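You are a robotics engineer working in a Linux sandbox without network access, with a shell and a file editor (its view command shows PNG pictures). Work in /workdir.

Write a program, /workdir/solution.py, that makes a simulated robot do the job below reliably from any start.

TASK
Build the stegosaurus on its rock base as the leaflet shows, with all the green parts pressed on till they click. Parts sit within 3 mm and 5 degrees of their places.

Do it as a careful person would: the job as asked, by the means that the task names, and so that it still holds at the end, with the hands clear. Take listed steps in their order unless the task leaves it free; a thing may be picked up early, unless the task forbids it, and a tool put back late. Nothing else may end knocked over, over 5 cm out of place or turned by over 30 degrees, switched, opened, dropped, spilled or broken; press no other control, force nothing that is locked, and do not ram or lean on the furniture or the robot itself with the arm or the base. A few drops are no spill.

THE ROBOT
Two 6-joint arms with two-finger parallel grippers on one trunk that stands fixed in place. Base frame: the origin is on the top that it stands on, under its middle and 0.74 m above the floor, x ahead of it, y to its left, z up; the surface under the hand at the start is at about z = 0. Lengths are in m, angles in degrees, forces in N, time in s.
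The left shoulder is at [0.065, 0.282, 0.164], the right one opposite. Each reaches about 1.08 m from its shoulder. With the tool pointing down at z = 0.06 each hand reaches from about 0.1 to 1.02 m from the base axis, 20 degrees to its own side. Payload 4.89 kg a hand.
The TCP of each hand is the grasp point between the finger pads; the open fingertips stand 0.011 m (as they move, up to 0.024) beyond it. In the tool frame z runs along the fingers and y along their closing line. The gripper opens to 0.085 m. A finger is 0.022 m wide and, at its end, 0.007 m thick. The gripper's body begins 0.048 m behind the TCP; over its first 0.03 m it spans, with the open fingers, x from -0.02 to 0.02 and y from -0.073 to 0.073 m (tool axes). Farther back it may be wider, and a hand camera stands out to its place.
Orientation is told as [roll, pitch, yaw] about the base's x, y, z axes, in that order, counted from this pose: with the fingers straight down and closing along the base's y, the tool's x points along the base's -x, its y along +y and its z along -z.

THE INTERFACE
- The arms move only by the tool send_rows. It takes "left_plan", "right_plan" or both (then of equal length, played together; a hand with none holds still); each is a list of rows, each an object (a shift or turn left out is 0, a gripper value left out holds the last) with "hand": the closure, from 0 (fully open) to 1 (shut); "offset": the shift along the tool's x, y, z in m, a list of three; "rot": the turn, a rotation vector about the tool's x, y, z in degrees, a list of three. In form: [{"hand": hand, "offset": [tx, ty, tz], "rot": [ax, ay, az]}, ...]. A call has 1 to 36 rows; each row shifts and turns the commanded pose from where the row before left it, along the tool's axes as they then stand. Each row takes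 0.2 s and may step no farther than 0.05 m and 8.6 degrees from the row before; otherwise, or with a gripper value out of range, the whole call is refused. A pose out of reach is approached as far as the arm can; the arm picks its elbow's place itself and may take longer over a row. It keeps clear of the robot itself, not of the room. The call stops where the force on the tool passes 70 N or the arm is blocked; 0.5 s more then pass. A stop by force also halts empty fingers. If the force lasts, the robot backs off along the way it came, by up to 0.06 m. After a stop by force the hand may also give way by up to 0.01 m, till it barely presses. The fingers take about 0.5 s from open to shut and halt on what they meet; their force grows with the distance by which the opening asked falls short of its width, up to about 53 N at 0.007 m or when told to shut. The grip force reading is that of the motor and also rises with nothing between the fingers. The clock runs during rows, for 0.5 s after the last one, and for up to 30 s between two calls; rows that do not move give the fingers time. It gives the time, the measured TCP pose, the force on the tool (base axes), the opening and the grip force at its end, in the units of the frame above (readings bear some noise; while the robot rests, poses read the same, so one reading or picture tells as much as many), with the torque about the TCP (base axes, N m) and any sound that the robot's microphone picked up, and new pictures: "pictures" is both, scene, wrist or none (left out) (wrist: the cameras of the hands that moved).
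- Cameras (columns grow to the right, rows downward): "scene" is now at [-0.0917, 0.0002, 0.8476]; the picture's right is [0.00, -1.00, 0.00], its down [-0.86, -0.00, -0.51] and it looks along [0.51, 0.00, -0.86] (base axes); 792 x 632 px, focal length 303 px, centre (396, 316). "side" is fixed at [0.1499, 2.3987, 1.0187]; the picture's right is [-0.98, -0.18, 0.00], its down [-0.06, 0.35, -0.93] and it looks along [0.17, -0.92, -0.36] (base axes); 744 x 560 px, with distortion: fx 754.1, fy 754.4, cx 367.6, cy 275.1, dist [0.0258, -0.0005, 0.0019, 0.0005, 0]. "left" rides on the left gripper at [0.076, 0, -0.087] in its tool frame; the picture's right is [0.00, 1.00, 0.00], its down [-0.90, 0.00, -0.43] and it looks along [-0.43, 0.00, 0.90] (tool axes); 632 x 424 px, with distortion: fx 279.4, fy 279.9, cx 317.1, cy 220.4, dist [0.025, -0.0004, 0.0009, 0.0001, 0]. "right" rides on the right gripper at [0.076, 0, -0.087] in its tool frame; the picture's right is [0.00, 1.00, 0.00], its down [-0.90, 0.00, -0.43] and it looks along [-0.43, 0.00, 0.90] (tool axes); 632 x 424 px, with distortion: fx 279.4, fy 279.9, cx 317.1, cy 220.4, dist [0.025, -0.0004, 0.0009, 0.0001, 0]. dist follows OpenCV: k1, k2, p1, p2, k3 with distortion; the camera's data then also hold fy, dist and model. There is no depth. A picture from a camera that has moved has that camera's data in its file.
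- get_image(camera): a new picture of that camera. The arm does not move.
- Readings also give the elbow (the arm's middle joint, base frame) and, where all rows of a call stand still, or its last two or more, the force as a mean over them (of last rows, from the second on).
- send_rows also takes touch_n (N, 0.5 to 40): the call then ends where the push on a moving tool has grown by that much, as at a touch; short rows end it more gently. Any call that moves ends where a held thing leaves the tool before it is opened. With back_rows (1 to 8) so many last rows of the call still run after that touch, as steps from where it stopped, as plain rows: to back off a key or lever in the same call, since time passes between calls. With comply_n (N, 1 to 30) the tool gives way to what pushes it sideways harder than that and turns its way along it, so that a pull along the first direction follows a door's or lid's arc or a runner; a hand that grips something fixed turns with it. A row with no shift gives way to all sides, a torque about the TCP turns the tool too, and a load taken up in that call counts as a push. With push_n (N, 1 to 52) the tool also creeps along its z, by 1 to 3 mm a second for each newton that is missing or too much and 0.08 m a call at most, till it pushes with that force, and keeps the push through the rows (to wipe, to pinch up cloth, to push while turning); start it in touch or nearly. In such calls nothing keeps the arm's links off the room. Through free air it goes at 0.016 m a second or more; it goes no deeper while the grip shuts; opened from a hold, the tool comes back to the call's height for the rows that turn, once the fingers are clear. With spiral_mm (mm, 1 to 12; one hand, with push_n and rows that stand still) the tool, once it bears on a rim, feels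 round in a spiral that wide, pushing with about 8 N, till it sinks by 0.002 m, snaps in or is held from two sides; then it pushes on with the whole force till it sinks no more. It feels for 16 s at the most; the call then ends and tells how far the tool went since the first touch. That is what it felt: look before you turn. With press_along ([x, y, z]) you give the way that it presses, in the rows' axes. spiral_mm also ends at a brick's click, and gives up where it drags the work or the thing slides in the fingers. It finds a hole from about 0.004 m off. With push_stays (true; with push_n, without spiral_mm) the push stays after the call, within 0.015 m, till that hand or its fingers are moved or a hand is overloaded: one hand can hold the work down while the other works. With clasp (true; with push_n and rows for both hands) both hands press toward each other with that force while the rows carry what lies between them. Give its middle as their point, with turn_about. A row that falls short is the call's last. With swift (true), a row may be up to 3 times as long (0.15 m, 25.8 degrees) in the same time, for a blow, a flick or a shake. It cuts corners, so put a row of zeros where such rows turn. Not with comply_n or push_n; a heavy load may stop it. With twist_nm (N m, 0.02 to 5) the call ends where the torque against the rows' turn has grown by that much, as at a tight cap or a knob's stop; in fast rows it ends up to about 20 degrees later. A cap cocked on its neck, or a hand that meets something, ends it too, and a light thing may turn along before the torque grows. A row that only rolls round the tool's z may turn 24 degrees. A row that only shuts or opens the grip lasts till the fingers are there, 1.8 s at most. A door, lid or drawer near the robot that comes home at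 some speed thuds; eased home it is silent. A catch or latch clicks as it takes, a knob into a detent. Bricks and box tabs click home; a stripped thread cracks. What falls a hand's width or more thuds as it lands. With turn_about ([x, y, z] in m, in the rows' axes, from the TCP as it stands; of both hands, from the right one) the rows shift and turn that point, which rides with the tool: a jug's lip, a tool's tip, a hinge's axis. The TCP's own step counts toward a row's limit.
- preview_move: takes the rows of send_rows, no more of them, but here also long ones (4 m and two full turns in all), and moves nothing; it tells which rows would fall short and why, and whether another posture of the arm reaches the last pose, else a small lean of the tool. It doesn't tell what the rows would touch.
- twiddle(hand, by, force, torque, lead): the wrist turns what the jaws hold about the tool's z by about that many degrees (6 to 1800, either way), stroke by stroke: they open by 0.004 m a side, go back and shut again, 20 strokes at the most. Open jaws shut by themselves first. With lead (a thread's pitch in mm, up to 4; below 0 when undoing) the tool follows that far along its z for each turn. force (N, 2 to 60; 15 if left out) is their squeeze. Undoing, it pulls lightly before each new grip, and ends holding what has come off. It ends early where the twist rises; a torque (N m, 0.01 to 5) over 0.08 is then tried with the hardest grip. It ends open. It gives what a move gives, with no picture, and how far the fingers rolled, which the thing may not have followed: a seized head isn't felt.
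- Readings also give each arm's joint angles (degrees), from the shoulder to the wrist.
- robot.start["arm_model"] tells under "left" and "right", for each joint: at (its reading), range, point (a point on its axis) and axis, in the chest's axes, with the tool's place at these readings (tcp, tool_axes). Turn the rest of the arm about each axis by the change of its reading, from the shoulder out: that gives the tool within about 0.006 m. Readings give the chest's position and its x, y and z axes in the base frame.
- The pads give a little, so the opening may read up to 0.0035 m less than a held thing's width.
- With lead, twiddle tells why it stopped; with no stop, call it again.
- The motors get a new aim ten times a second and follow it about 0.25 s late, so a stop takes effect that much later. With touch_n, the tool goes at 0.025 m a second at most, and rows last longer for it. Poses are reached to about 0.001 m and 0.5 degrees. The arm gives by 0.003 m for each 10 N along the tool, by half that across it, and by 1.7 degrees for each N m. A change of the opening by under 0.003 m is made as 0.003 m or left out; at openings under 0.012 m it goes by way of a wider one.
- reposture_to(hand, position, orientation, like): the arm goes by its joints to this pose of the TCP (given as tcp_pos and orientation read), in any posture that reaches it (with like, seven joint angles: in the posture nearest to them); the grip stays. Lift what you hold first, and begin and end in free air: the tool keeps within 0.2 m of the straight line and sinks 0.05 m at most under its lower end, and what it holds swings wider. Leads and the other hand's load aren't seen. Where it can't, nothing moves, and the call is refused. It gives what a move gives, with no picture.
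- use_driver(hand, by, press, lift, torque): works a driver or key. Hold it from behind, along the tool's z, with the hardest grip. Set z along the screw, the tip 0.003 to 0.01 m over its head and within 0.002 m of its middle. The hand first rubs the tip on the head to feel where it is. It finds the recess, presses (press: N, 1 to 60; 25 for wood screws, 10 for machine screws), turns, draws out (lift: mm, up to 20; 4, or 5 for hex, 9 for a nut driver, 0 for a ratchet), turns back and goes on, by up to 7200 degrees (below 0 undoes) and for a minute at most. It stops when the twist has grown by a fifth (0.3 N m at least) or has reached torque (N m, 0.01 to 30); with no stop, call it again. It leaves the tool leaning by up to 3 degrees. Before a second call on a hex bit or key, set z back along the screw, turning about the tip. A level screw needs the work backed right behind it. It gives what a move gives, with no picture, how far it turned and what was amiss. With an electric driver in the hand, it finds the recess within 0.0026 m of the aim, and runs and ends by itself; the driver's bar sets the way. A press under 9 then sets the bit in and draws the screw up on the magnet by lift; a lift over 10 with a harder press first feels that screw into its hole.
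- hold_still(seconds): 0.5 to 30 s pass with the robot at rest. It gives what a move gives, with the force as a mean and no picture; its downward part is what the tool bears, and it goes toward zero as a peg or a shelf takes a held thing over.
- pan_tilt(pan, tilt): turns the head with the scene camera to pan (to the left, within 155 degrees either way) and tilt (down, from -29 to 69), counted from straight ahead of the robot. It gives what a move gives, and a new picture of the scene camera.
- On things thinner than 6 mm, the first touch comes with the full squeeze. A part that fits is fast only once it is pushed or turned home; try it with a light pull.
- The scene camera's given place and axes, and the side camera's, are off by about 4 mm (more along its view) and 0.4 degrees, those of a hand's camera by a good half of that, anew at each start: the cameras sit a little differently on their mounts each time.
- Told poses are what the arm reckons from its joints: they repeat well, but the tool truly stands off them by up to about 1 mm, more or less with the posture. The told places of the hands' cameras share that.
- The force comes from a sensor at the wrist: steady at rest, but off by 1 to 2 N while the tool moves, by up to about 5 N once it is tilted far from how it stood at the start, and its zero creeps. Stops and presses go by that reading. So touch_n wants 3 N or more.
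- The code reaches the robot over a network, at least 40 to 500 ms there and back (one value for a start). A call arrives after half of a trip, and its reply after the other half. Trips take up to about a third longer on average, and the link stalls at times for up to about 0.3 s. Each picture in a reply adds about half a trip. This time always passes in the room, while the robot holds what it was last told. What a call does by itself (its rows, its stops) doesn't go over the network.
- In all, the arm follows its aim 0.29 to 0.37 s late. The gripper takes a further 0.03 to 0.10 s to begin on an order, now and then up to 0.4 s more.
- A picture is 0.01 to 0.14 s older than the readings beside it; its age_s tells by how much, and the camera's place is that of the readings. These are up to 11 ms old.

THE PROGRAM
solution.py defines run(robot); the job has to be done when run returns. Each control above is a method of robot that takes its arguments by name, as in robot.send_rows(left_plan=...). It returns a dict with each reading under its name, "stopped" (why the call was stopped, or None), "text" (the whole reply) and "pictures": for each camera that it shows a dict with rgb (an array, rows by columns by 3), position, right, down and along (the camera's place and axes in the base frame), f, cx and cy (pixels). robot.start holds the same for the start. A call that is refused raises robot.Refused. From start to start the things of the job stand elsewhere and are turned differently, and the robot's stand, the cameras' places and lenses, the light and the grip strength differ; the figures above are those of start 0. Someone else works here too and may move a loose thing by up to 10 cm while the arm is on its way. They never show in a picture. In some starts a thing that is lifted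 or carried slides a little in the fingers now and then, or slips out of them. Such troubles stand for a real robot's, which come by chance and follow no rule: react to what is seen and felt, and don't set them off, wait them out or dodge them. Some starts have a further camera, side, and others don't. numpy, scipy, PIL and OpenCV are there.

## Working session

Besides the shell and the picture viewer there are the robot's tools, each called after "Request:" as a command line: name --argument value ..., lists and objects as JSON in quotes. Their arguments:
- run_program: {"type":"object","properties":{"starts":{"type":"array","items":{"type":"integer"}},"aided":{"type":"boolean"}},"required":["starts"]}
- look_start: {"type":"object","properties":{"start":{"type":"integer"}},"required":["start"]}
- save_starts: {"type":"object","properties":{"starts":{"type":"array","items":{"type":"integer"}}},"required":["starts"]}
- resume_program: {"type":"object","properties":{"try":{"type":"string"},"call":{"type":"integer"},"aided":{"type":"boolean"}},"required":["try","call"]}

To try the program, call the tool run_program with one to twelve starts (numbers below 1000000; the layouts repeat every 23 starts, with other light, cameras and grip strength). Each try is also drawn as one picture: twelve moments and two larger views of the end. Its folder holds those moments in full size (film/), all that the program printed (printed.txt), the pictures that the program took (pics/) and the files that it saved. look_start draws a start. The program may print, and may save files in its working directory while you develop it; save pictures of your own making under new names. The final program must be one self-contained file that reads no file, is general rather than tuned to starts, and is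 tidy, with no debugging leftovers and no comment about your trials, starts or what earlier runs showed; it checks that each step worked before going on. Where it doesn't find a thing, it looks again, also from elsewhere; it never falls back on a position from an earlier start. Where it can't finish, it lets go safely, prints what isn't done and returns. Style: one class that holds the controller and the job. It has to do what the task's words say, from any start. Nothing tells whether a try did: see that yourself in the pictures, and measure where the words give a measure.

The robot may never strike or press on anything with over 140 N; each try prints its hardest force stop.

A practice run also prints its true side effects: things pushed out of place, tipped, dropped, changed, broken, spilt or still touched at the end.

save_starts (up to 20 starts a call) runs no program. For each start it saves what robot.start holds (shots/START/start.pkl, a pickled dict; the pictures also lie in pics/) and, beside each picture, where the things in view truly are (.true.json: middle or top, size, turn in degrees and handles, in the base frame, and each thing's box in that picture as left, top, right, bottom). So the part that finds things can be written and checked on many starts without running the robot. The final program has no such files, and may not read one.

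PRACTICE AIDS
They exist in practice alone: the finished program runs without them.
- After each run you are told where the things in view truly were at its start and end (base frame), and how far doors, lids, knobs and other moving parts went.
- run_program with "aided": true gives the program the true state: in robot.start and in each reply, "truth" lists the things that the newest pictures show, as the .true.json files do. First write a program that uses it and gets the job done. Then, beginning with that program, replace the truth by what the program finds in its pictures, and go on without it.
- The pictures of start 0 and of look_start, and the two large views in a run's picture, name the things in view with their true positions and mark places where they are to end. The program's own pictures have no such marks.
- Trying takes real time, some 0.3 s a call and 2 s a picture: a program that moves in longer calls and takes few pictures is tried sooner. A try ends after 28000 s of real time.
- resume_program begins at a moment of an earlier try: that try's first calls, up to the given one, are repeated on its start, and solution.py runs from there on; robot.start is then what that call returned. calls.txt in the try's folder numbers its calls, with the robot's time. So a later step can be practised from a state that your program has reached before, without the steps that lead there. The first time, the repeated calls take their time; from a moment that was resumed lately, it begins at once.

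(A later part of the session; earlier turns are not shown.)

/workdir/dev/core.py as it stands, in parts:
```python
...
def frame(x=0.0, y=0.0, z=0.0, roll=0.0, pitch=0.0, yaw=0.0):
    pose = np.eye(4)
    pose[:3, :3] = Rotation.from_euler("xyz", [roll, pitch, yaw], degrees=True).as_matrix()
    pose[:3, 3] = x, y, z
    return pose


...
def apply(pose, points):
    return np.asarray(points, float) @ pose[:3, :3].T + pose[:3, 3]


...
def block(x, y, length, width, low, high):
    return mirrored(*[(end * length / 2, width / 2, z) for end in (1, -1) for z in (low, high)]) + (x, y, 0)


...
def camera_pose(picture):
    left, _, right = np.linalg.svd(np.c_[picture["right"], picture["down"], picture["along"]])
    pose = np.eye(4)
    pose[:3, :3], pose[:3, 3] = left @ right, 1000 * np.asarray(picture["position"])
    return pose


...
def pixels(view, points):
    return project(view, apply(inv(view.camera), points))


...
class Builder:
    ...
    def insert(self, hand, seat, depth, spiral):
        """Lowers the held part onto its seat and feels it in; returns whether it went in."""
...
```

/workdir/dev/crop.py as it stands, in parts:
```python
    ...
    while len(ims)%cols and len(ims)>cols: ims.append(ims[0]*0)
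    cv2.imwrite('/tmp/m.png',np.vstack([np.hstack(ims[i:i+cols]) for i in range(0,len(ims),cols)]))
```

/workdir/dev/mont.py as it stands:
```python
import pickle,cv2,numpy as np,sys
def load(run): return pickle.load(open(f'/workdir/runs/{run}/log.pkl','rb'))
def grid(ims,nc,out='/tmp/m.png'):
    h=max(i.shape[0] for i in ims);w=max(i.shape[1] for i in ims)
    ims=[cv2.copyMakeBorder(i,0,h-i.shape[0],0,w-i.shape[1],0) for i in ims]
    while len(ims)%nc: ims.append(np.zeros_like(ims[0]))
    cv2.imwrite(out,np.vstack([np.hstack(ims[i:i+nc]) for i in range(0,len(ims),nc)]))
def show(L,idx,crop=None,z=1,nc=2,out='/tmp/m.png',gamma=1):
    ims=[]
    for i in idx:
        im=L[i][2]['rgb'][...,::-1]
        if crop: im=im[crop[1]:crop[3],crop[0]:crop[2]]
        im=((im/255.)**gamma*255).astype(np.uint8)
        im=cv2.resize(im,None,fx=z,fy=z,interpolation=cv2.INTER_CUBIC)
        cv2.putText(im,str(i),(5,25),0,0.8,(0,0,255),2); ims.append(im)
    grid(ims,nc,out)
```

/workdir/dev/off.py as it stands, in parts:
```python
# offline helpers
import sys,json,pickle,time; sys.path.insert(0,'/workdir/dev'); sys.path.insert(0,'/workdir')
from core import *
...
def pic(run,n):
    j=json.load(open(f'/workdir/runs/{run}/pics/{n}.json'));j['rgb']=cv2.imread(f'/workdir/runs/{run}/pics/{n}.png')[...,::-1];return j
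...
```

Request:
run_program --starts '[69,80,81,82,83,84,85,86,87,88,89,90]'

```text
start 69: the program ran to its end; ended at 1218 s after 634 calls; force stops 0; side effects: none; picture: runs/042_start69/film.png
truly, at the start (base frame, m): rock base middle [0.516, -0.071, 0.011], turned 69.0 degrees; model belly middle [0.529, -0.34, 0.016], turned 89.0 degrees; red back plate middle [0.563, 0.315, 0.03], turned 100.0 degrees; orange back plate middle [0.521, 0.206, 0.026], turned 100.0 degrees; orange back plate middle [0.496, 0.354, 0.026], turned 100.0 degrees; yellow back plate middle [0.572, 0.266, 0.023], turned 100.0 degrees; pink back plate middle [0.504, 0.305, 0.02], turned 100.0 degrees; yellow back plate middle [0.512, 0.256, 0.023], turned 100.0 degrees; pink back plate middle [0.555, 0.364, 0.02], turned 100.0 degrees; tail spike middle [0.487, 0.404, 0.024], turned 100.0 degrees; tail spike middle [0.547, 0.413, 0.024], turned 100.0 degrees; title plaque middle [0.58, 0.216, 0.018], turned 100.0 degrees; thin leg middle [0.652, -0.187, 0.022], turned 89.0 degrees; thin leg middle [0.589, -0.277, 0.022], turned 115.0 degrees; thick leg middle [0.642, -0.277, 0.022], turned 88.0 degrees; thick leg middle [0.51, -0.467, 0.022], turned 90.0 degrees
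truly, at the end (base frame, m): rock base middle [0.517, -0.072, 0.011], turned 68.0 degrees; model belly middle [0.515, -0.071, 0.066], turned 68.0 degrees; red back plate middle [0.515, -0.071, 0.125], turned 68.0 degrees; orange back plate middle [0.529, -0.036, 0.118], turned 69.0 degrees; orange back plate middle [0.5, -0.106, 0.118], turned 68.0 degrees; yellow back plate middle [0.484, -0.148, 0.105], turned 68.0 degrees; pink back plate middle [0.474, -0.175, 0.099], turned 68.0 degrees; yellow back plate middle [0.547, 0.01, 0.106], turned 69.0 degrees; pink back plate middle [0.558, 0.037, 0.101], turned 68.0 degrees; tail spike middle [0.569, 0.065, 0.101], turned 68.0 degrees; tail spike middle [0.58, 0.091, 0.099], turned 68.0 degrees; title plaque middle [0.557, -0.089, 0.019], turned 68.0 degrees; thin leg middle [0.51, -0.119, 0.036], turned 68.0 degrees; thin leg middle [0.485, -0.108, 0.036], turned 68.0 degrees; thick leg middle [0.549, -0.037, 0.036], turned 68.0 degrees; thick leg middle [0.514, -0.023, 0.036], turned 68.0 degrees
back, attempt 1: the back is no longer where it was
tail, attempt 1: the tail slipped out of the fingers
pink neck plate, attempt 1: the pink plate slipped out of the fingers
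The stegosaurus is built.

start 80: the program ran to its end; ended at 1130 s after 581 calls; force stops 0; side effects: none; picture: runs/042_start80/film.png
truly, at the start (base frame, m): rock base middle [0.48, -0.034, 0.011], turned 77.0 degrees; model belly middle [0.507, -0.28, 0.016], turned 90.0 degrees; red back plate middle [0.541, 0.299, 0.03], turned 90.0 degrees; orange back plate middle [0.48, 0.199, 0.026], turned 90.0 degrees; orange back plate middle [0.482, 0.349, 0.026], turned 90.0 degrees; yellow back plate middle [0.541, 0.249, 0.023], turned 90.0 degrees; pink back plate middle [0.481, 0.299, 0.02], turned 90.0 degrees; yellow back plate middle [0.481, 0.249, 0.023], turned 90.0 degrees; pink back plate middle [0.542, 0.349, 0.02], turned 90.0 degrees; tail spike middle [0.482, 0.399, 0.024], turned 90.0 degrees; tail spike middle [0.542, 0.399, 0.024], turned 90.0 degrees; title plaque middle [0.54, 0.199, 0.018], turned 90.0 degrees; thin leg middle [0.649, -0.225, 0.022], turned 114.0 degrees; thin leg middle [0.62, -0.406, 0.022], turned 120.0 degrees; thick leg middle [0.603, -0.303, 0.022], turned 110.0 degrees; thick leg middle [0.496, -0.407, 0.022], turned 124.0 degrees
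truly, at the end (base frame, m): rock base middle [0.482, -0.033, 0.011], turned 77.0 degrees; model belly middle [0.48, -0.034, 0.066], turned 77.0 degrees; red back plate middle [0.48, -0.034, 0.125], turned 77.0 degrees; orange back plate middle [0.471, -0.071, 0.118], turned 78.0 degrees; orange back plate middle [0.488, 0.003, 0.118], turned 77.0 degrees; yellow back plate middle [0.499, 0.051, 0.106], turned 77.0 degrees; pink back plate middle [0.455, -0.142, 0.099], turned 77.0 degrees; yellow back plate middle [0.462, -0.115, 0.105], turned 77.0 degrees; pink back plate middle [0.506, 0.08, 0.101], turned 77.0 degrees; tail spike middle [0.519, 0.137, 0.099], turned 77.0 degrees; tail spike middle [0.513, 0.109, 0.101], turned 77.0 degrees; title plaque middle [0.525, -0.044, 0.019], turned 77.0 degrees; thin leg middle [0.457, -0.075, 0.036], turned 76.0 degrees; thin leg middle [0.483, -0.081, 0.036], turned 77.0 degrees; thick leg middle [0.472, 0.014, 0.036], turned 77.0 degrees; thick leg middle [0.509, 0.005, 0.036], turned 77.0 degrees
belly, attempt 1: the belly slipped out of the fingers
tail, attempt 1: the tail slipped out of the fingers
The stegosaurus is built.

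start 81: the program ran to its end; ended at 1004 s after 539 calls; force stops 0; side effects: none; picture: runs/042_start81/film.png
truly, at the start (base frame, m): rock base middle [0.471, -0.081, 0.011], turned 101.0 degrees; model belly middle [0.537, -0.325, 0.016], turned 94.0 degrees; red back plate middle [0.572, 0.256, 0.03], turned 108.0 degrees; orange back plate middle [0.545, 0.143, 0.026], turned 108.0 degrees; orange back plate middle [0.499, 0.286, 0.026], turned 108.0 degrees; yellow back plate middle [0.587, 0.208, 0.023], turned 108.0 degrees; pink back plate middle [0.514, 0.238, 0.02], turned 108.0 degrees; yellow back plate middle [0.53, 0.19, 0.023], turned 108.0 degrees; pink back plate middle [0.557, 0.304, 0.02], turned 108.0 degrees; tail spike middle [0.484, 0.333, 0.024], turned 108.0 degrees; tail spike middle [0.541, 0.351, 0.024], turned 108.0 degrees; title plaque middle [0.602, 0.161, 0.018], turned 108.0 degrees; thin leg middle [0.593, -0.143, 0.022], turned 62.0 degrees; thin leg middle [0.596, -0.31, 0.022], turned 89.0 degrees; thick leg middle [0.648, -0.316, 0.022], turned 118.0 degrees; thick leg middle [0.474, -0.416, 0.022], turned 79.0 degrees
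truly, at the end (base frame, m): rock base middle [0.474, -0.08, 0.011], turned 100.0 degrees; model belly middle [0.473, -0.082, 0.066], turned 100.0 degrees; red back plate middle [0.473, -0.082, 0.125], turned 100.0 degrees; orange back plate middle [0.479, -0.119, 0.118], turned 100.0 degrees; orange back plate middle [0.466, -0.044, 0.118], turned 100.0 degrees; yellow back plate middle [0.487, -0.164, 0.105], turned 100.0 degrees; pink back plate middle [0.492, -0.191, 0.099], turned 100.0 degrees; yellow back plate middle [0.458, 0.003, 0.106], turned 99.0 degrees; pink back plate middle [0.453, 0.033, 0.101], turned 99.0 degrees; tail spike middle [0.448, 0.063, 0.101], turned 99.0 degrees; tail spike middle [0.443, 0.09, 0.099], turned 99.0 degrees; title plaque middle [0.518, -0.074, 0.019], turned 100.0 degrees; thin leg middle [0.493, -0.124, 0.036], turned 99.0 degrees; thin leg middle [0.467, -0.128, 0.036], turned 100.0 degrees; thick leg middle [0.446, -0.041, 0.036], turned 100.0 degrees; thick leg middle [0.483, -0.034, 0.036], turned 100.0 degrees
tail, attempt 1: the tail is no longer where it was
The stegosaurus is built.

start 82: the program ran to its end; ended at 1213 s after 586 calls; force stops 0; side effects: none; picture: runs/042_start82/film.png
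truly, at the start (base frame, m): rock base middle [0.448, -0.028, 0.011], turned 120.0 degrees; model belly middle [0.533, -0.298, 0.016], turned 82.0 degrees; red back plate middle [0.599, 0.268, 0.03], turned 87.0 degrees; orange back plate middle [0.534, 0.171, 0.026], turned 87.0 degrees; orange back plate middle [0.542, 0.32, 0.026], turned 87.0 degrees; yellow back plate middle [0.597, 0.218, 0.023], turned 87.0 degrees; pink back plate middle [0.539, 0.27, 0.02], turned 87.0 degrees; yellow back plate middle [0.537, 0.221, 0.023], turned 87.0 degrees; pink back plate middle [0.602, 0.317, 0.02], turned 87.0 degrees; tail spike middle [0.544, 0.37, 0.024], turned 87.0 degrees; tail spike middle [0.604, 0.367, 0.024], turned 87.0 degrees; title plaque middle [0.594, 0.168, 0.018], turned 87.0 degrees; thin leg middle [0.657, -0.265, 0.022], turned 79.0 degrees; thin leg middle [0.617, -0.381, 0.022], turned 58.0 degrees; thick leg middle [0.643, -0.332, 0.022], turned 71.0 degrees; thick leg middle [0.573, -0.478, 0.022], turned 119.0 degrees
truly, at the end (base frame, m): rock base middle [0.45, -0.028, 0.011], turned 120.0 degrees; model belly middle [0.449, -0.03, 0.066], turned 120.0 degrees; red back plate middle [0.449, -0.03, 0.125], turned 119.0 degrees; orange back plate middle [0.43, 0.003, 0.118], turned 119.0 degrees; orange back plate middle [0.468, -0.063, 0.118], turned 120.0 degrees; yellow back plate middle [0.405, 0.046, 0.106], turned 120.0 degrees; pink back plate middle [0.391, 0.071, 0.101], turned 120.0 degrees; yellow back plate middle [0.49, -0.102, 0.105], turned 120.0 degrees; pink back plate middle [0.504, -0.126, 0.099], turned 120.0 degrees; tail spike middle [0.376, 0.097, 0.101], turned 120.0 degrees; tail spike middle [0.362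, 0.122, 0.099], turned 120.0 degrees; title plaque middle [0.488, -0.007, 0.019], turned 120.0 degrees; thin leg middle [0.459, -0.076, 0.036], turned 119.0 degrees; thin leg middle [0.482, -0.062, 0.036], turned 120.0 degrees; thick leg middle [0.442, 0.018, 0.036], turned 120.0 degrees; thick leg middle [0.409, 0.0, 0.036], turned 119.0 degrees
plaque, attempt 1: the plaque slipped out of the fingers
The stegosaurus is built.

start 83: the program ran to its end; ended at 993 s after 569 calls; force stops 0; side effects: none; picture: runs/042_start83/film.png
truly, at the start (base frame, m): rock base middle [0.498, -0.042, 0.011], turned 88.0 degrees; model belly middle [0.527, -0.327, 0.016], turned 79.0 degrees; red back plate middle [0.583, 0.234, 0.03], turned 84.0 degrees; orange back plate middle [0.512, 0.142, 0.026], turned 84.0 degrees; orange back plate middle [0.529, 0.291, 0.026], turned 84.0 degrees; yellow back plate middle [0.577, 0.184, 0.023], turned 84.0 degrees; pink back plate middle [0.523, 0.241, 0.02], turned 84.0 degrees; yellow back plate middle [0.518, 0.191, 0.023], turned 84.0 degrees; pink back plate middle [0.589, 0.284, 0.02], turned 84.0 degrees; tail spike middle [0.535, 0.34, 0.024], turned 84.0 degrees; tail spike middle [0.594, 0.333, 0.024], turned 84.0 degrees; title plaque middle [0.572, 0.135, 0.018], turned 84.0 degrees; thin leg middle [0.612, -0.197, 0.022], turned 56.0 degrees; thin leg middle [0.605, -0.346, 0.022], turned 111.0 degrees; thick leg middle [0.562, -0.196, 0.022], turned 118.0 degrees; thick leg middle [0.569, -0.482, 0.022], turned 84.0 degrees
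truly, at the end (base frame, m): rock base middle [0.5, -0.042, 0.011], turned 87.0 degrees; model belly middle [0.498, -0.043, 0.066], turned 88.0 degrees; red back plate middle [0.497, -0.043, 0.125], turned 86.0 degrees; orange back plate middle [0.496, -0.081, 0.118], turned 88.0 degrees; orange back plate middle [0.499, -0.005, 0.118], turned 87.0 degrees; yellow back plate middle [0.501, 0.044, 0.106], turned 87.0 degrees; pink back plate middle [0.493, -0.154, 0.099], turned 88.0 degrees; yellow back plate middle [0.494, -0.126, 0.105], turned 87.0 degrees; pink back plate middle [0.502, 0.074, 0.101], turned 88.0 degrees; tail spike middle [0.505, 0.132, 0.099], turned 87.0 degrees; tail spike middle [0.503, 0.104, 0.101], turned 87.0 degrees; title plaque middle [0.544, -0.045, 0.019], turned 87.0 degrees; thin leg middle [0.509, -0.088, 0.036], turned 87.0 degrees; thin leg middle [0.482, -0.087, 0.036], turned 87.0 degrees; thick leg middle [0.519, 0.002, 0.036], turned 87.0 degrees; thick leg middle [0.481, 0.003, 0.036], turned 87.0 degrees
The stegosaurus is built.

start 84: the program ran to its end; ended at 1145 s after 519 calls; force stops 0; side effects: none; picture: runs/042_start84/film.png
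truly, at the start (base frame, m): rock base middle [0.51, -0.015, 0.011], turned 64.0 degrees; model belly middle [0.539, -0.364, 0.016], turned 92.0 degrees; red back plate middle [0.595, 0.287, 0.03], turned 68.0 degrees; orange back plate middle [0.502, 0.217, 0.026], turned 68.0 degrees; orange back plate middle [0.559, 0.356, 0.026], turned 68.0 degrees; yellow back plate middle [0.576, 0.241, 0.023], turned 68.0 degrees; pink back plate middle [0.54, 0.31, 0.02], turned 68.0 degrees; yellow back plate middle [0.521, 0.264, 0.023], turned 68.0 degrees; pink back plate middle [0.614, 0.333, 0.02], turned 68.0 degrees; tail spike middle [0.578, 0.402, 0.024], turned 68.0 degrees; tail spike middle [0.634, 0.379, 0.024], turned 68.0 degrees; title plaque middle [0.557, 0.194, 0.018], turned 68.0 degrees; thin leg middle [0.588, -0.196, 0.022], turned 80.0 degrees; thin leg middle [0.474, -0.401, 0.022], turned 104.0 degrees; thick leg middle [0.511, -0.199, 0.022], turned 57.0 degrees; thick leg middle [0.64, -0.43, 0.022], turned 104.0 degrees
truly, at the end (base frame, m): rock base middle [0.512, -0.016, 0.011], turned 64.0 degrees; model belly middle [0.51, -0.017, 0.066], turned 63.0 degrees; red back plate middle [0.51, -0.016, 0.125], turned 63.0 degrees; orange back plate middle [0.527, 0.017, 0.118], turned 63.0 degrees; orange back plate middle [0.493, -0.051, 0.118], turned 63.0 degrees; yellow back plate middle [0.473, -0.091, 0.105], turned 63.0 degrees; pink back plate middle [0.46, -0.116, 0.099], turned 64.0 degrees; yellow back plate middle [0.549, 0.061, 0.106], turned 63.0 degrees; pink back plate middle [0.563, 0.087, 0.101], turned 63.0 degrees; tail spike middle [0.577, 0.114, 0.101], turned 63.0 degrees; tail spike middle [0.59, 0.139, 0.099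], turned 63.0 degrees; title plaque middle [0.551, -0.037, 0.019], turned 64.0 degrees; thin leg middle [0.502, -0.063, 0.036], turned 63.0 degrees; thin leg middle [0.478, -0.051, 0.036], turned 63.0 degrees; thick leg middle [0.547, 0.015, 0.036], turned 63.0 degrees; thick leg middle [0.513, 0.032, 0.036], turned 63.0 degrees
The stegosaurus is built.

start 85: the program ran to its end; ended at 1028 s after 520 calls; force stops 0; side effects: none; picture: runs/042_start85/film.png
truly, at the start (base frame, m): rock base middle [0.456, -0.039, 0.011], turned 57.0 degrees; model belly middle [0.543, -0.37, 0.016], turned 86.0 degrees; red back plate middle [0.524, 0.27, 0.03], turned 80.0 degrees; orange back plate middle [0.447, 0.182, 0.026], turned 80.0 degrees; orange back plate middle [0.473, 0.33, 0.026], turned 80.0 degrees; yellow back plate middle [0.515, 0.221, 0.023], turned 80.0 degrees; yellow back plate middle [0.456, 0.232, 0.023], turned 80.0 degrees; pink back plate middle [0.532, 0.32, 0.02], turned 80.0 degrees; tail spike middle [0.482, 0.379, 0.024], turned 80.0 degrees; tail spike middle [0.541, 0.369, 0.024], turned 80.0 degrees; title plaque middle [0.506, 0.172, 0.018], turned 80.0 degrees; thin leg middle [0.62, -0.115, 0.022], turned 56.0 degrees; thin leg middle [0.47, -0.372, 0.022], turned 55.0 degrees; thick leg middle [0.606, -0.181, 0.022], turned 110.0 degrees; thick leg middle [0.53, -0.499, 0.022], turned 99.0 degrees; model back middle [0.459, -0.256, 0.019], turned 90.0 degrees
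truly, at the end (base frame, m): rock base middle [0.458, -0.04, 0.011], turned 57.0 degrees; model belly middle [0.456, -0.04, 0.066], turned 58.0 degrees; red back plate middle [0.456, -0.04, 0.125], turned 57.0 degrees; orange back plate middle [0.476, -0.007, 0.118], turned 57.0 degrees; orange back plate middle [0.436, -0.072, 0.118], turned 58.0 degrees; yellow back plate middle [0.502, 0.034, 0.106], turned 57.0 degrees; pink back plate middle [0.397, -0.133, 0.099], turned 57.0 degrees; yellow back plate middle [0.412, -0.11, 0.105], turned 58.0 degrees; pink back plate middle [0.518, 0.06, 0.101], turned 58.0 degrees; tail spike middle [0.534, 0.085, 0.101], turned 58.0 degrees; tail spike middle [0.549, 0.109, 0.099], turned 58.0 degrees; title plaque middle [0.495, -0.065, 0.019], turned 57.0 degrees; thin leg middle [0.443, -0.085, 0.036], turned 57.0 degrees; thin leg middle [0.421, -0.07, 0.036], turned 57.0 degrees; thick leg middle [0.465, 0.008, 0.036], turned 57.0 degrees; thick leg middle [0.496, -0.012, 0.036], turned 57.0 degrees
The stegosaurus is built.

start 86: the program ran to its end; ended at 1415 s after 781 calls; force stops 0; side effects: none; picture: runs/042_start86/film.png
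truly, at the start (base frame, m): rock base middle [0.501, -0.064, 0.011], turned 107.0 degrees; model belly middle [0.533, -0.367, 0.016], turned 96.0 degrees; red back plate middle [0.524, 0.239, 0.03], turned 91.0 degrees; orange back plate middle [0.466, 0.138, 0.026], turned 91.0 degrees; orange back plate middle [0.463, 0.288, 0.026], turned 91.0 degrees; yellow back plate middle [0.525, 0.189, 0.023], turned 91.0 degrees; pink back plate middle [0.464, 0.238, 0.02], turned 91.0 degrees; yellow back plate middle [0.465, 0.188, 0.023], turned 91.0 degrees; pink back plate middle [0.523, 0.289, 0.02], turned 91.0 degrees; tail spike middle [0.462, 0.338, 0.024], turned 91.0 degrees; tail spike middle [0.522, 0.339, 0.024], turned 91.0 degrees; title plaque middle [0.526, 0.139, 0.018], turned 91.0 degrees; thin leg middle [0.602, -0.234, 0.022], turned 98.0 degrees; thin leg middle [0.624, -0.322, 0.022], turned 93.0 degrees; thick leg middle [0.65, -0.205, 0.022], turned 71.0 degrees; thick leg middle [0.603, -0.482, 0.022], turned 98.0 degrees
truly, at the end (base frame, m): rock base middle [0.501, -0.065, 0.011], turned 107.0 degrees; model belly middle [0.5, -0.067, 0.066], turned 107.0 degrees; red back plate middle [0.5, -0.067, 0.125], turned 108.0 degrees; orange back plate middle [0.511, -0.103, 0.118], turned 107.0 degrees; orange back plate middle [0.489, -0.03, 0.118], turned 107.0 degrees; yellow back plate middle [0.524, -0.146, 0.105], turned 108.0 degrees; pink back plate middle [0.465, 0.045, 0.101], turned 107.0 degrees; yellow back plate middle [0.474, 0.016, 0.106], turned 107.0 degrees; pink back plate middle [0.533, -0.173, 0.099], turned 108.0 degrees; tail spike middle [0.456, 0.073, 0.101], turned -73.0 degrees; tail spike middle [0.448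, 0.1, 0.099], turned 107.0 degrees; title plaque middle [0.544, -0.053, 0.019], turned 107.0 degrees; thin leg middle [0.5, -0.114, 0.036], turned 107.0 degrees; thin leg middle [0.526, -0.106, 0.036], turned 107.0 degrees; thick leg middle [0.504, -0.018, 0.036], turned 107.0 degrees; thick leg middle [0.468, -0.029, 0.036], turned 107.0 degrees
neck, attempt 1: the neck is no longer where it was
head, attempt 1: the head is not on its seat
inner spike, attempt 1: the spike slipped out of the fingers
The stegosaurus is built.

start 87: the program ran to its end; ended at 940 s after 509 calls; force stops 0; side effects: none; picture: runs/042_start87/film.png
truly, at the start (base frame, m): rock base middle [0.477, -0.041, 0.011], turned 107.0 degrees; model belly middle [0.53, -0.381, 0.016], turned 100.0 degrees; red back plate middle [0.547, 0.268, 0.03], turned 91.0 degrees; orange back plate middle [0.489, 0.168, 0.026], turned 91.0 degrees; orange back plate middle [0.487, 0.318, 0.026], turned 91.0 degrees; yellow back plate middle [0.548, 0.218, 0.023], turned 91.0 degrees; pink back plate middle [0.487, 0.268, 0.02], turned 91.0 degrees; yellow back plate middle [0.488, 0.218, 0.023], turned 91.0 degrees; pink back plate middle [0.547, 0.318, 0.02], turned 91.0 degrees; tail spike middle [0.486, 0.368, 0.024], turned 91.0 degrees; tail spike middle [0.546, 0.368, 0.024], turned 91.0 degrees; title plaque middle [0.549, 0.168, 0.018], turned 91.0 degrees; thin leg middle [0.547, -0.198, 0.022], turned 77.0 degrees; thin leg middle [0.597, -0.41, 0.022], turned 91.0 degrees; thick leg middle [0.542, -0.256, 0.022], turned 81.0 degrees; thick leg middle [0.631, -0.471, 0.022], turned 102.0 degrees
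truly, at the end (base frame, m): rock base middle [0.477, -0.042, 0.011], turned 107.0 degrees; model belly middle [0.476, -0.044, 0.066], turned 107.0 degrees; red back plate middle [0.476, -0.043, 0.125], turned 107.0 degrees; orange back plate middle [0.487, -0.08, 0.118], turned 107.0 degrees; orange back plate middle [0.465, -0.007, 0.118], turned 107.0 degrees; yellow back plate middle [0.451, 0.04, 0.106], turned 107.0 degrees; pink back plate middle [0.508, -0.15, 0.099], turned 107.0 degrees; yellow back plate middle [0.5, -0.123, 0.105], turned 107.0 degrees; pink back plate middle [0.443, 0.069, 0.101], turned 108.0 degrees; tail spike middle [0.434, 0.097, 0.101], turned 107.0 degrees; tail spike middle [0.426, 0.124, 0.099], turned 107.0 degrees; title plaque middle [0.52, -0.03, 0.019], turned 106.0 degrees; thin leg middle [0.502, -0.082, 0.036], turned 107.0 degrees; thin leg middle [0.476, -0.09, 0.036], turned 107.0 degrees; thick leg middle [0.445, -0.006, 0.036], turned 107.0 degrees; thick leg middle [0.481, 0.005, 0.036], turned 106.0 degrees
The stegosaurus is built.

start 88: the program ran to its end; ended at 1002 s after 533 calls; force stops 0; side effects: none; picture: runs/042_start88/film.png
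truly, at the start (base frame, m): rock base middle [0.505, -0.043, 0.011], turned 58.0 degrees; model belly middle [0.536, -0.351, 0.016], turned 84.0 degrees; red back plate middle [0.593, 0.312, 0.03], turned 108.0 degrees; orange back plate middle [0.567, 0.199, 0.026], turned 108.0 degrees; orange back plate middle [0.52, 0.341, 0.026], turned 108.0 degrees; yellow back plate middle [0.608, 0.265, 0.023], turned 108.0 degrees; pink back plate middle [0.536, 0.293, 0.02], turned 108.0 degrees; yellow back plate middle [0.551, 0.246, 0.023], turned 108.0 degrees; pink back plate middle [0.577, 0.36, 0.02], turned 108.0 degrees; tail spike middle [0.504, 0.388, 0.024], turned 108.0 degrees; tail spike middle [0.561, 0.407, 0.024], turned 108.0 degrees; title plaque middle [0.624, 0.218, 0.018], turned 108.0 degrees; thin leg middle [0.659, -0.178, 0.022], turned 102.0 degrees; thin leg middle [0.642, -0.289, 0.022], turned 69.0 degrees; thick leg middle [0.65, -0.338, 0.022], turned 109.0 degrees; thick leg middle [0.534, -0.491, 0.022], turned 90.0 degrees
truly, at the end (base frame, m): rock base middle [0.507, -0.043, 0.011], turned 58.0 degrees; model belly middle [0.505, -0.043, 0.066], turned 58.0 degrees; red back plate middle [0.504, -0.043, 0.125], turned 58.0 degrees; orange back plate middle [0.484, -0.075, 0.118], turned 58.0 degrees; orange back plate middle [0.525, -0.011, 0.118], turned 58.0 degrees; yellow back plate middle [0.551, 0.031, 0.106], turned 58.0 degrees; pink back plate middle [0.445, -0.137, 0.099], turned 58.0 degrees; yellow back plate middle [0.46, -0.113, 0.105], turned 58.0 degrees; pink back plate middle [0.567, 0.056, 0.101], turned 58.0 degrees; tail spike middle [0.597, 0.106, 0.099], turned 58.0 degrees; tail spike middle [0.583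, 0.082, 0.101], turned 58.0 degrees; title plaque middle [0.544, -0.067, 0.019], turned 58.0 degrees; thin leg middle [0.492, -0.088, 0.036], turned 58.0 degrees; thin leg middle [0.469, -0.073, 0.036], turned 58.0 degrees; thick leg middle [0.545, -0.015, 0.036], turned 58.0 degrees; thick leg middle [0.513, 0.006, 0.036], turned 58.0 degrees
neck, attempt 1: the neck is no longer where it was
The stegosaurus is built.

start 89: the program ran to its end; ended at 1253 s after 620 calls; force stops 0; side effects: none; picture: runs/042_start89/film.png
truly, at the start (base frame, m): rock base middle [0.513, -0.071, 0.011], turned 57.0 degrees; model belly middle [0.53, -0.339, 0.016], turned 78.0 degrees; red back plate middle [0.627, 0.236, 0.03], turned 101.0 degrees; orange back plate middle [0.586, 0.126, 0.026], turned 101.0 degrees; orange back plate middle [0.559, 0.274, 0.026], turned 101.0 degrees; yellow back plate middle [0.636, 0.186, 0.023], turned 101.0 degrees; pink back plate middle [0.568, 0.225, 0.02], turned 101.0 degrees; yellow back plate middle [0.577, 0.175, 0.023], turned 101.0 degrees; pink back plate middle [0.618, 0.285, 0.02], turned 101.0 degrees; tail spike middle [0.55, 0.323, 0.024], turned 101.0 degrees; tail spike middle [0.609, 0.334, 0.024], turned 101.0 degrees; title plaque middle [0.645, 0.137, 0.018], turned 101.0 degrees; thin leg middle [0.625, -0.243, 0.022], turned 109.0 degrees; thin leg middle [0.658, -0.361, 0.022], turned 107.0 degrees; thick leg middle [0.636, -0.297, 0.022], turned 85.0 degrees; thick leg middle [0.642, -0.464, 0.022], turned 112.0 degrees
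truly, at the end (base frame, m): rock base middle [0.506, -0.073, 0.011], turned 60.0 degrees; model belly middle [0.503, -0.073, 0.066], turned 60.0 degrees; red back plate middle [0.503, -0.073, 0.125], turned 61.0 degrees; orange back plate middle [0.485, -0.106, 0.118], turned 61.0 degrees; orange back plate middle [0.522, -0.039, 0.118], turned 60.0 degrees; yellow back plate middle [0.463, -0.145, 0.105], turned 61.0 degrees; pink back plate middle [0.448, -0.169, 0.099], turned 61.0 degrees; yellow back plate middle [0.546, 0.003, 0.106], turned 60.0 degrees; pink back plate middle [0.561, 0.029, 0.101], turned 60.0 degrees; tail spike middle [0.575, 0.055, 0.101], turned 60.0 degrees; tail spike middle [0.589, 0.079, 0.099], turned 61.0 degrees; title plaque middle [0.543, -0.096, 0.019], turned 60.0 degrees; thin leg middle [0.469, -0.105, 0.036], turned 60.0 degrees; thin leg middle [0.493, -0.118, 0.036], turned -120.0 degrees; thick leg middle [0.542, -0.043, 0.036], turned 60.0 degrees; thick leg middle [0.509, -0.024, 0.036], turned 60.0 degrees
first front leg, attempt 1: the thin leg slipped out of the fingers
The stegosaurus is built.

start 90: the program ran to its end; ended at 1145 s after 638 calls; force stops 0; side effects: none; picture: runs/042_start90/film.png
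truly, at the start (base frame, m): rock base middle [0.465, -0.049, 0.011], turned 114.0 degrees; model belly middle [0.518, -0.373, 0.016], turned 93.0 degrees; red back plate middle [0.561, 0.282, 0.03], turned 92.0 degrees; orange back plate middle [0.504, 0.18, 0.026], turned 92.0 degrees; orange back plate middle [0.5, 0.33, 0.026], turned 92.0 degrees; yellow back plate middle [0.563, 0.232, 0.023], turned 92.0 degrees; pink back plate middle [0.501, 0.28, 0.02], turned 92.0 degrees; yellow back plate middle [0.503, 0.23, 0.023], turned 92.0 degrees; pink back plate middle [0.56, 0.331, 0.02], turned 92.0 degrees; tail spike middle [0.498, 0.38, 0.024], turned 92.0 degrees; tail spike middle [0.558, 0.381, 0.024], turned 92.0 degrees; title plaque middle [0.564, 0.182, 0.018], turned 92.0 degrees; thin leg middle [0.643, -0.182, 0.022], turned 60.0 degrees; thin leg middle [0.658, -0.399, 0.022], turned 101.0 degrees; thick leg middle [0.582, -0.3, 0.022], turned 74.0 degrees; thick leg middle [0.58, -0.446, 0.022], turned 100.0 degrees
truly, at the end (base frame, m): rock base middle [0.466, -0.049, 0.011], turned 114.0 degrees; model belly middle [0.465, -0.05, 0.066], turned 114.0 degrees; red back plate middle [0.465, -0.05, 0.125], turned 114.0 degrees; orange back plate middle [0.481, -0.085, 0.118], turned 114.0 degrees; orange back plate middle [0.45, -0.015, 0.118], turned 114.0 degrees; yellow back plate middle [0.429, 0.029, 0.106], turned 114.0 degrees; pink back plate middle [0.51, -0.152, 0.099], turned 114.0 degrees; yellow back plate middle [0.499, -0.126, 0.105], turned 114.0 degrees; pink back plate middle [0.418, 0.057, 0.101], turned 114.0 degrees; tail spike middle [0.405, 0.084, 0.101], turned 114.0 degrees; tail spike middle [0.394, 0.11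, 0.099], turned 114.0 degrees; title plaque middle [0.507, -0.031, 0.019], turned 114.0 degrees; thin leg middle [0.495, -0.086, 0.036], turned 114.0 degrees; thin leg middle [0.471, -0.097, 0.036], turned 114.0 degrees; thick leg middle [0.464, -0.002, 0.036], turned 114.0 degrees; thick leg middle [0.429, -0.017, 0.036], turned 114.0 degrees
left camera, attempt 1: the base is not where it was
first hind leg, attempt 1: the thick leg slipped out of the fingers
tail, attempt 1: the tail slipped out of the fingers
The stegosaurus is built.
```

```bash
cd /workdir; cmp solution.py dev/core.py && cmp solution.py runs/042_start69/solution.py && echo same; ls runs/042_start69 runs/042_start69/film; ls runs/042_start69/pics | tail -12; cat runs/042_start86/printed.txt; head -3 runs/042_start86/calls.txt; grep -c snap runs/042_start86/calls.txt
```

```text
same
runs/042_start69:
calls.txt
film
film.png
pics
printed.txt
solution.py

runs/042_start69/film:
00_0s.png
01_37s.png
02_102s.png
03_149s.png
04_210s.png
05_293s.png
06_441s.png
07_613s.png
08_760s.png
09_892s.png
10_1103s.png
11_1218s.png
669_left.json
669_left.png
670_left.json
670_left.png
677_left.json
677_left.png
686_scene.json
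686_scene.png
688_left.json
688_left.png
690_right.json
690_right.png
neck, attempt 1: the neck is no longer where it was
head, attempt 1: the head is not on its seat
inner spike, attempt 1: the spike slipped out of the fingers
The stegosaurus is built.
1 0.9 s send_rows
2 1.6 s preview_move
3 3.4 s send_rows
0
```

View /workdir/runs/042_start86/film.png

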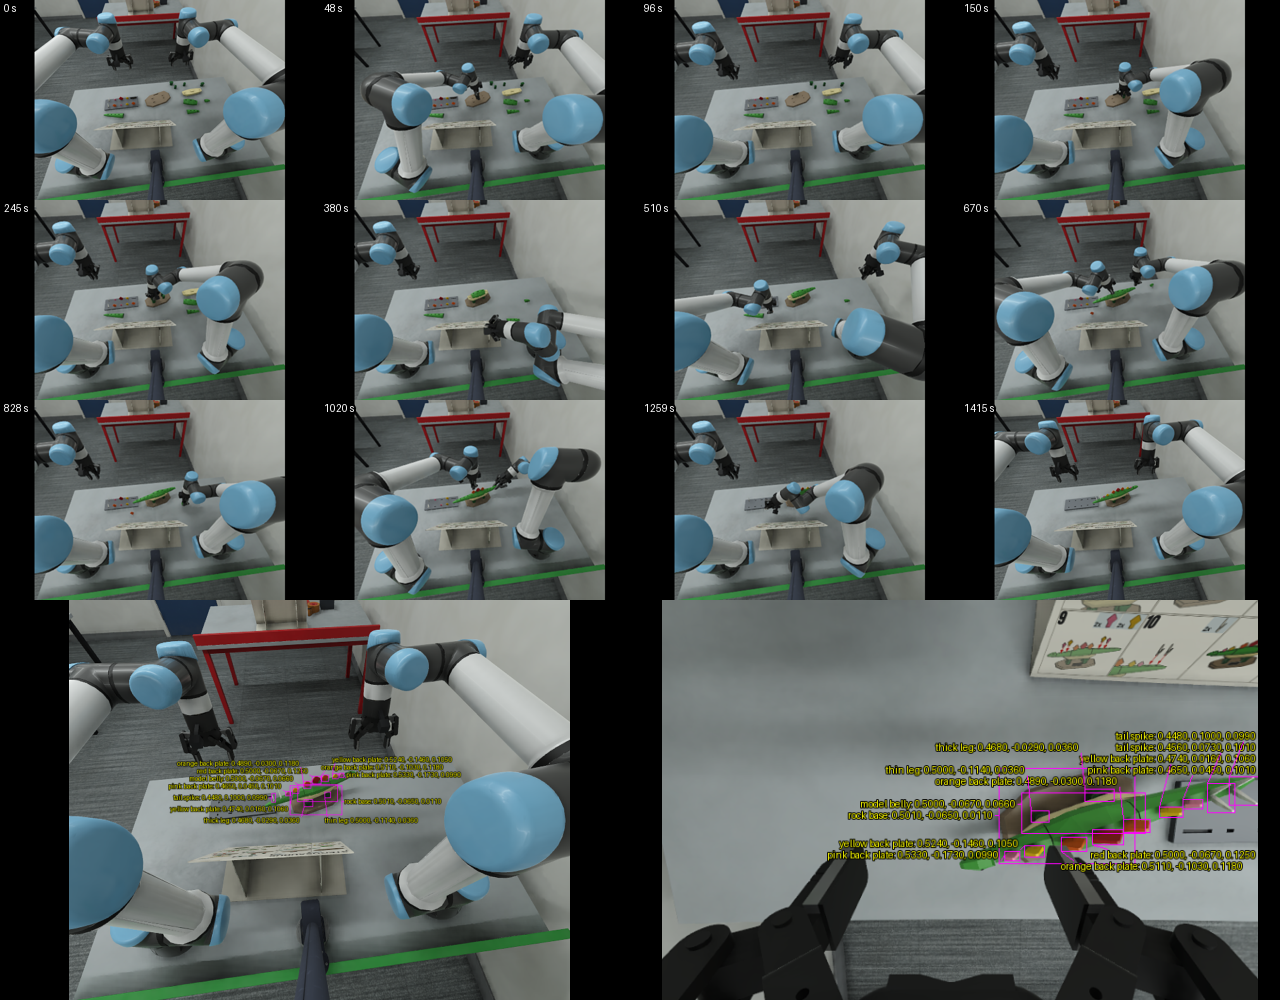

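```bash
cd /workdir; cat > /tmp/ends.py <<'E'
import sys; sys.path.insert(0,'/workdir/dev')
from off import *
import glob,os
# base middle and yaw at the end, from the run's reply
ends={69:(517,-72,68),80:(482,-33,77),81:(474,-80,100),82:(450,-28,120),83:(500,-42,87),84:(512,-16,64),85:(458,-40,57),86:(501,-65,107),87:(477,-42,107),88:(507,-43,58),89:(506,-73,60),90:(466,-49,114)}
tiles=[]
for n,(x,y,yaw) in ends.items():
    run='042_start%d'%n; row=[]
    for h in ('left','right'):
        f=sorted(glob.glob(f'/workdir/runs/{run}/pics/*_{h}.png'))[-1]; P=pic(run,os.path.basename(f)[:-4])
        v=Record(camera=camera_pose(P),focal=np.array([P['f'],P.get('fy',P['f'])]),centre=np.array([P['cx'],P['cy']])-.5,dist=np.array(P['dist']))
        pts=pixels(v,apply(frame(x,y,yaw=yaw),block(15,0,400,130,0,150))); lo,hi=pts.min(0),pts.max(0); c=(lo+hi)/2
        z=min(470/(hi[0]-lo[0]),250/(hi[1]-lo[1]))*1.15; A=np.array([[z,0,235-z*c[0]],[0,z,125-z*c[1]]])
        im=cv2.warpAffine(((P['rgb'][...,::-1]/255.)**.75*255).astype(np.uint8),A,(470,250),flags=cv2.INTER_CUBIC)
        cv2.putText(im,'%d %s'%(n,h),(4,16),0,.55,(0,255,255),1); row.append(im)
    tiles.append(np.hstack(row))
cv2.imwrite('/tmp/m.png',np.vstack([np.hstack(tiles[i:i+2]) for i in range(0,12,2)]))
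E
python3 /tmp/ends.py
```

```text
(no output)
```

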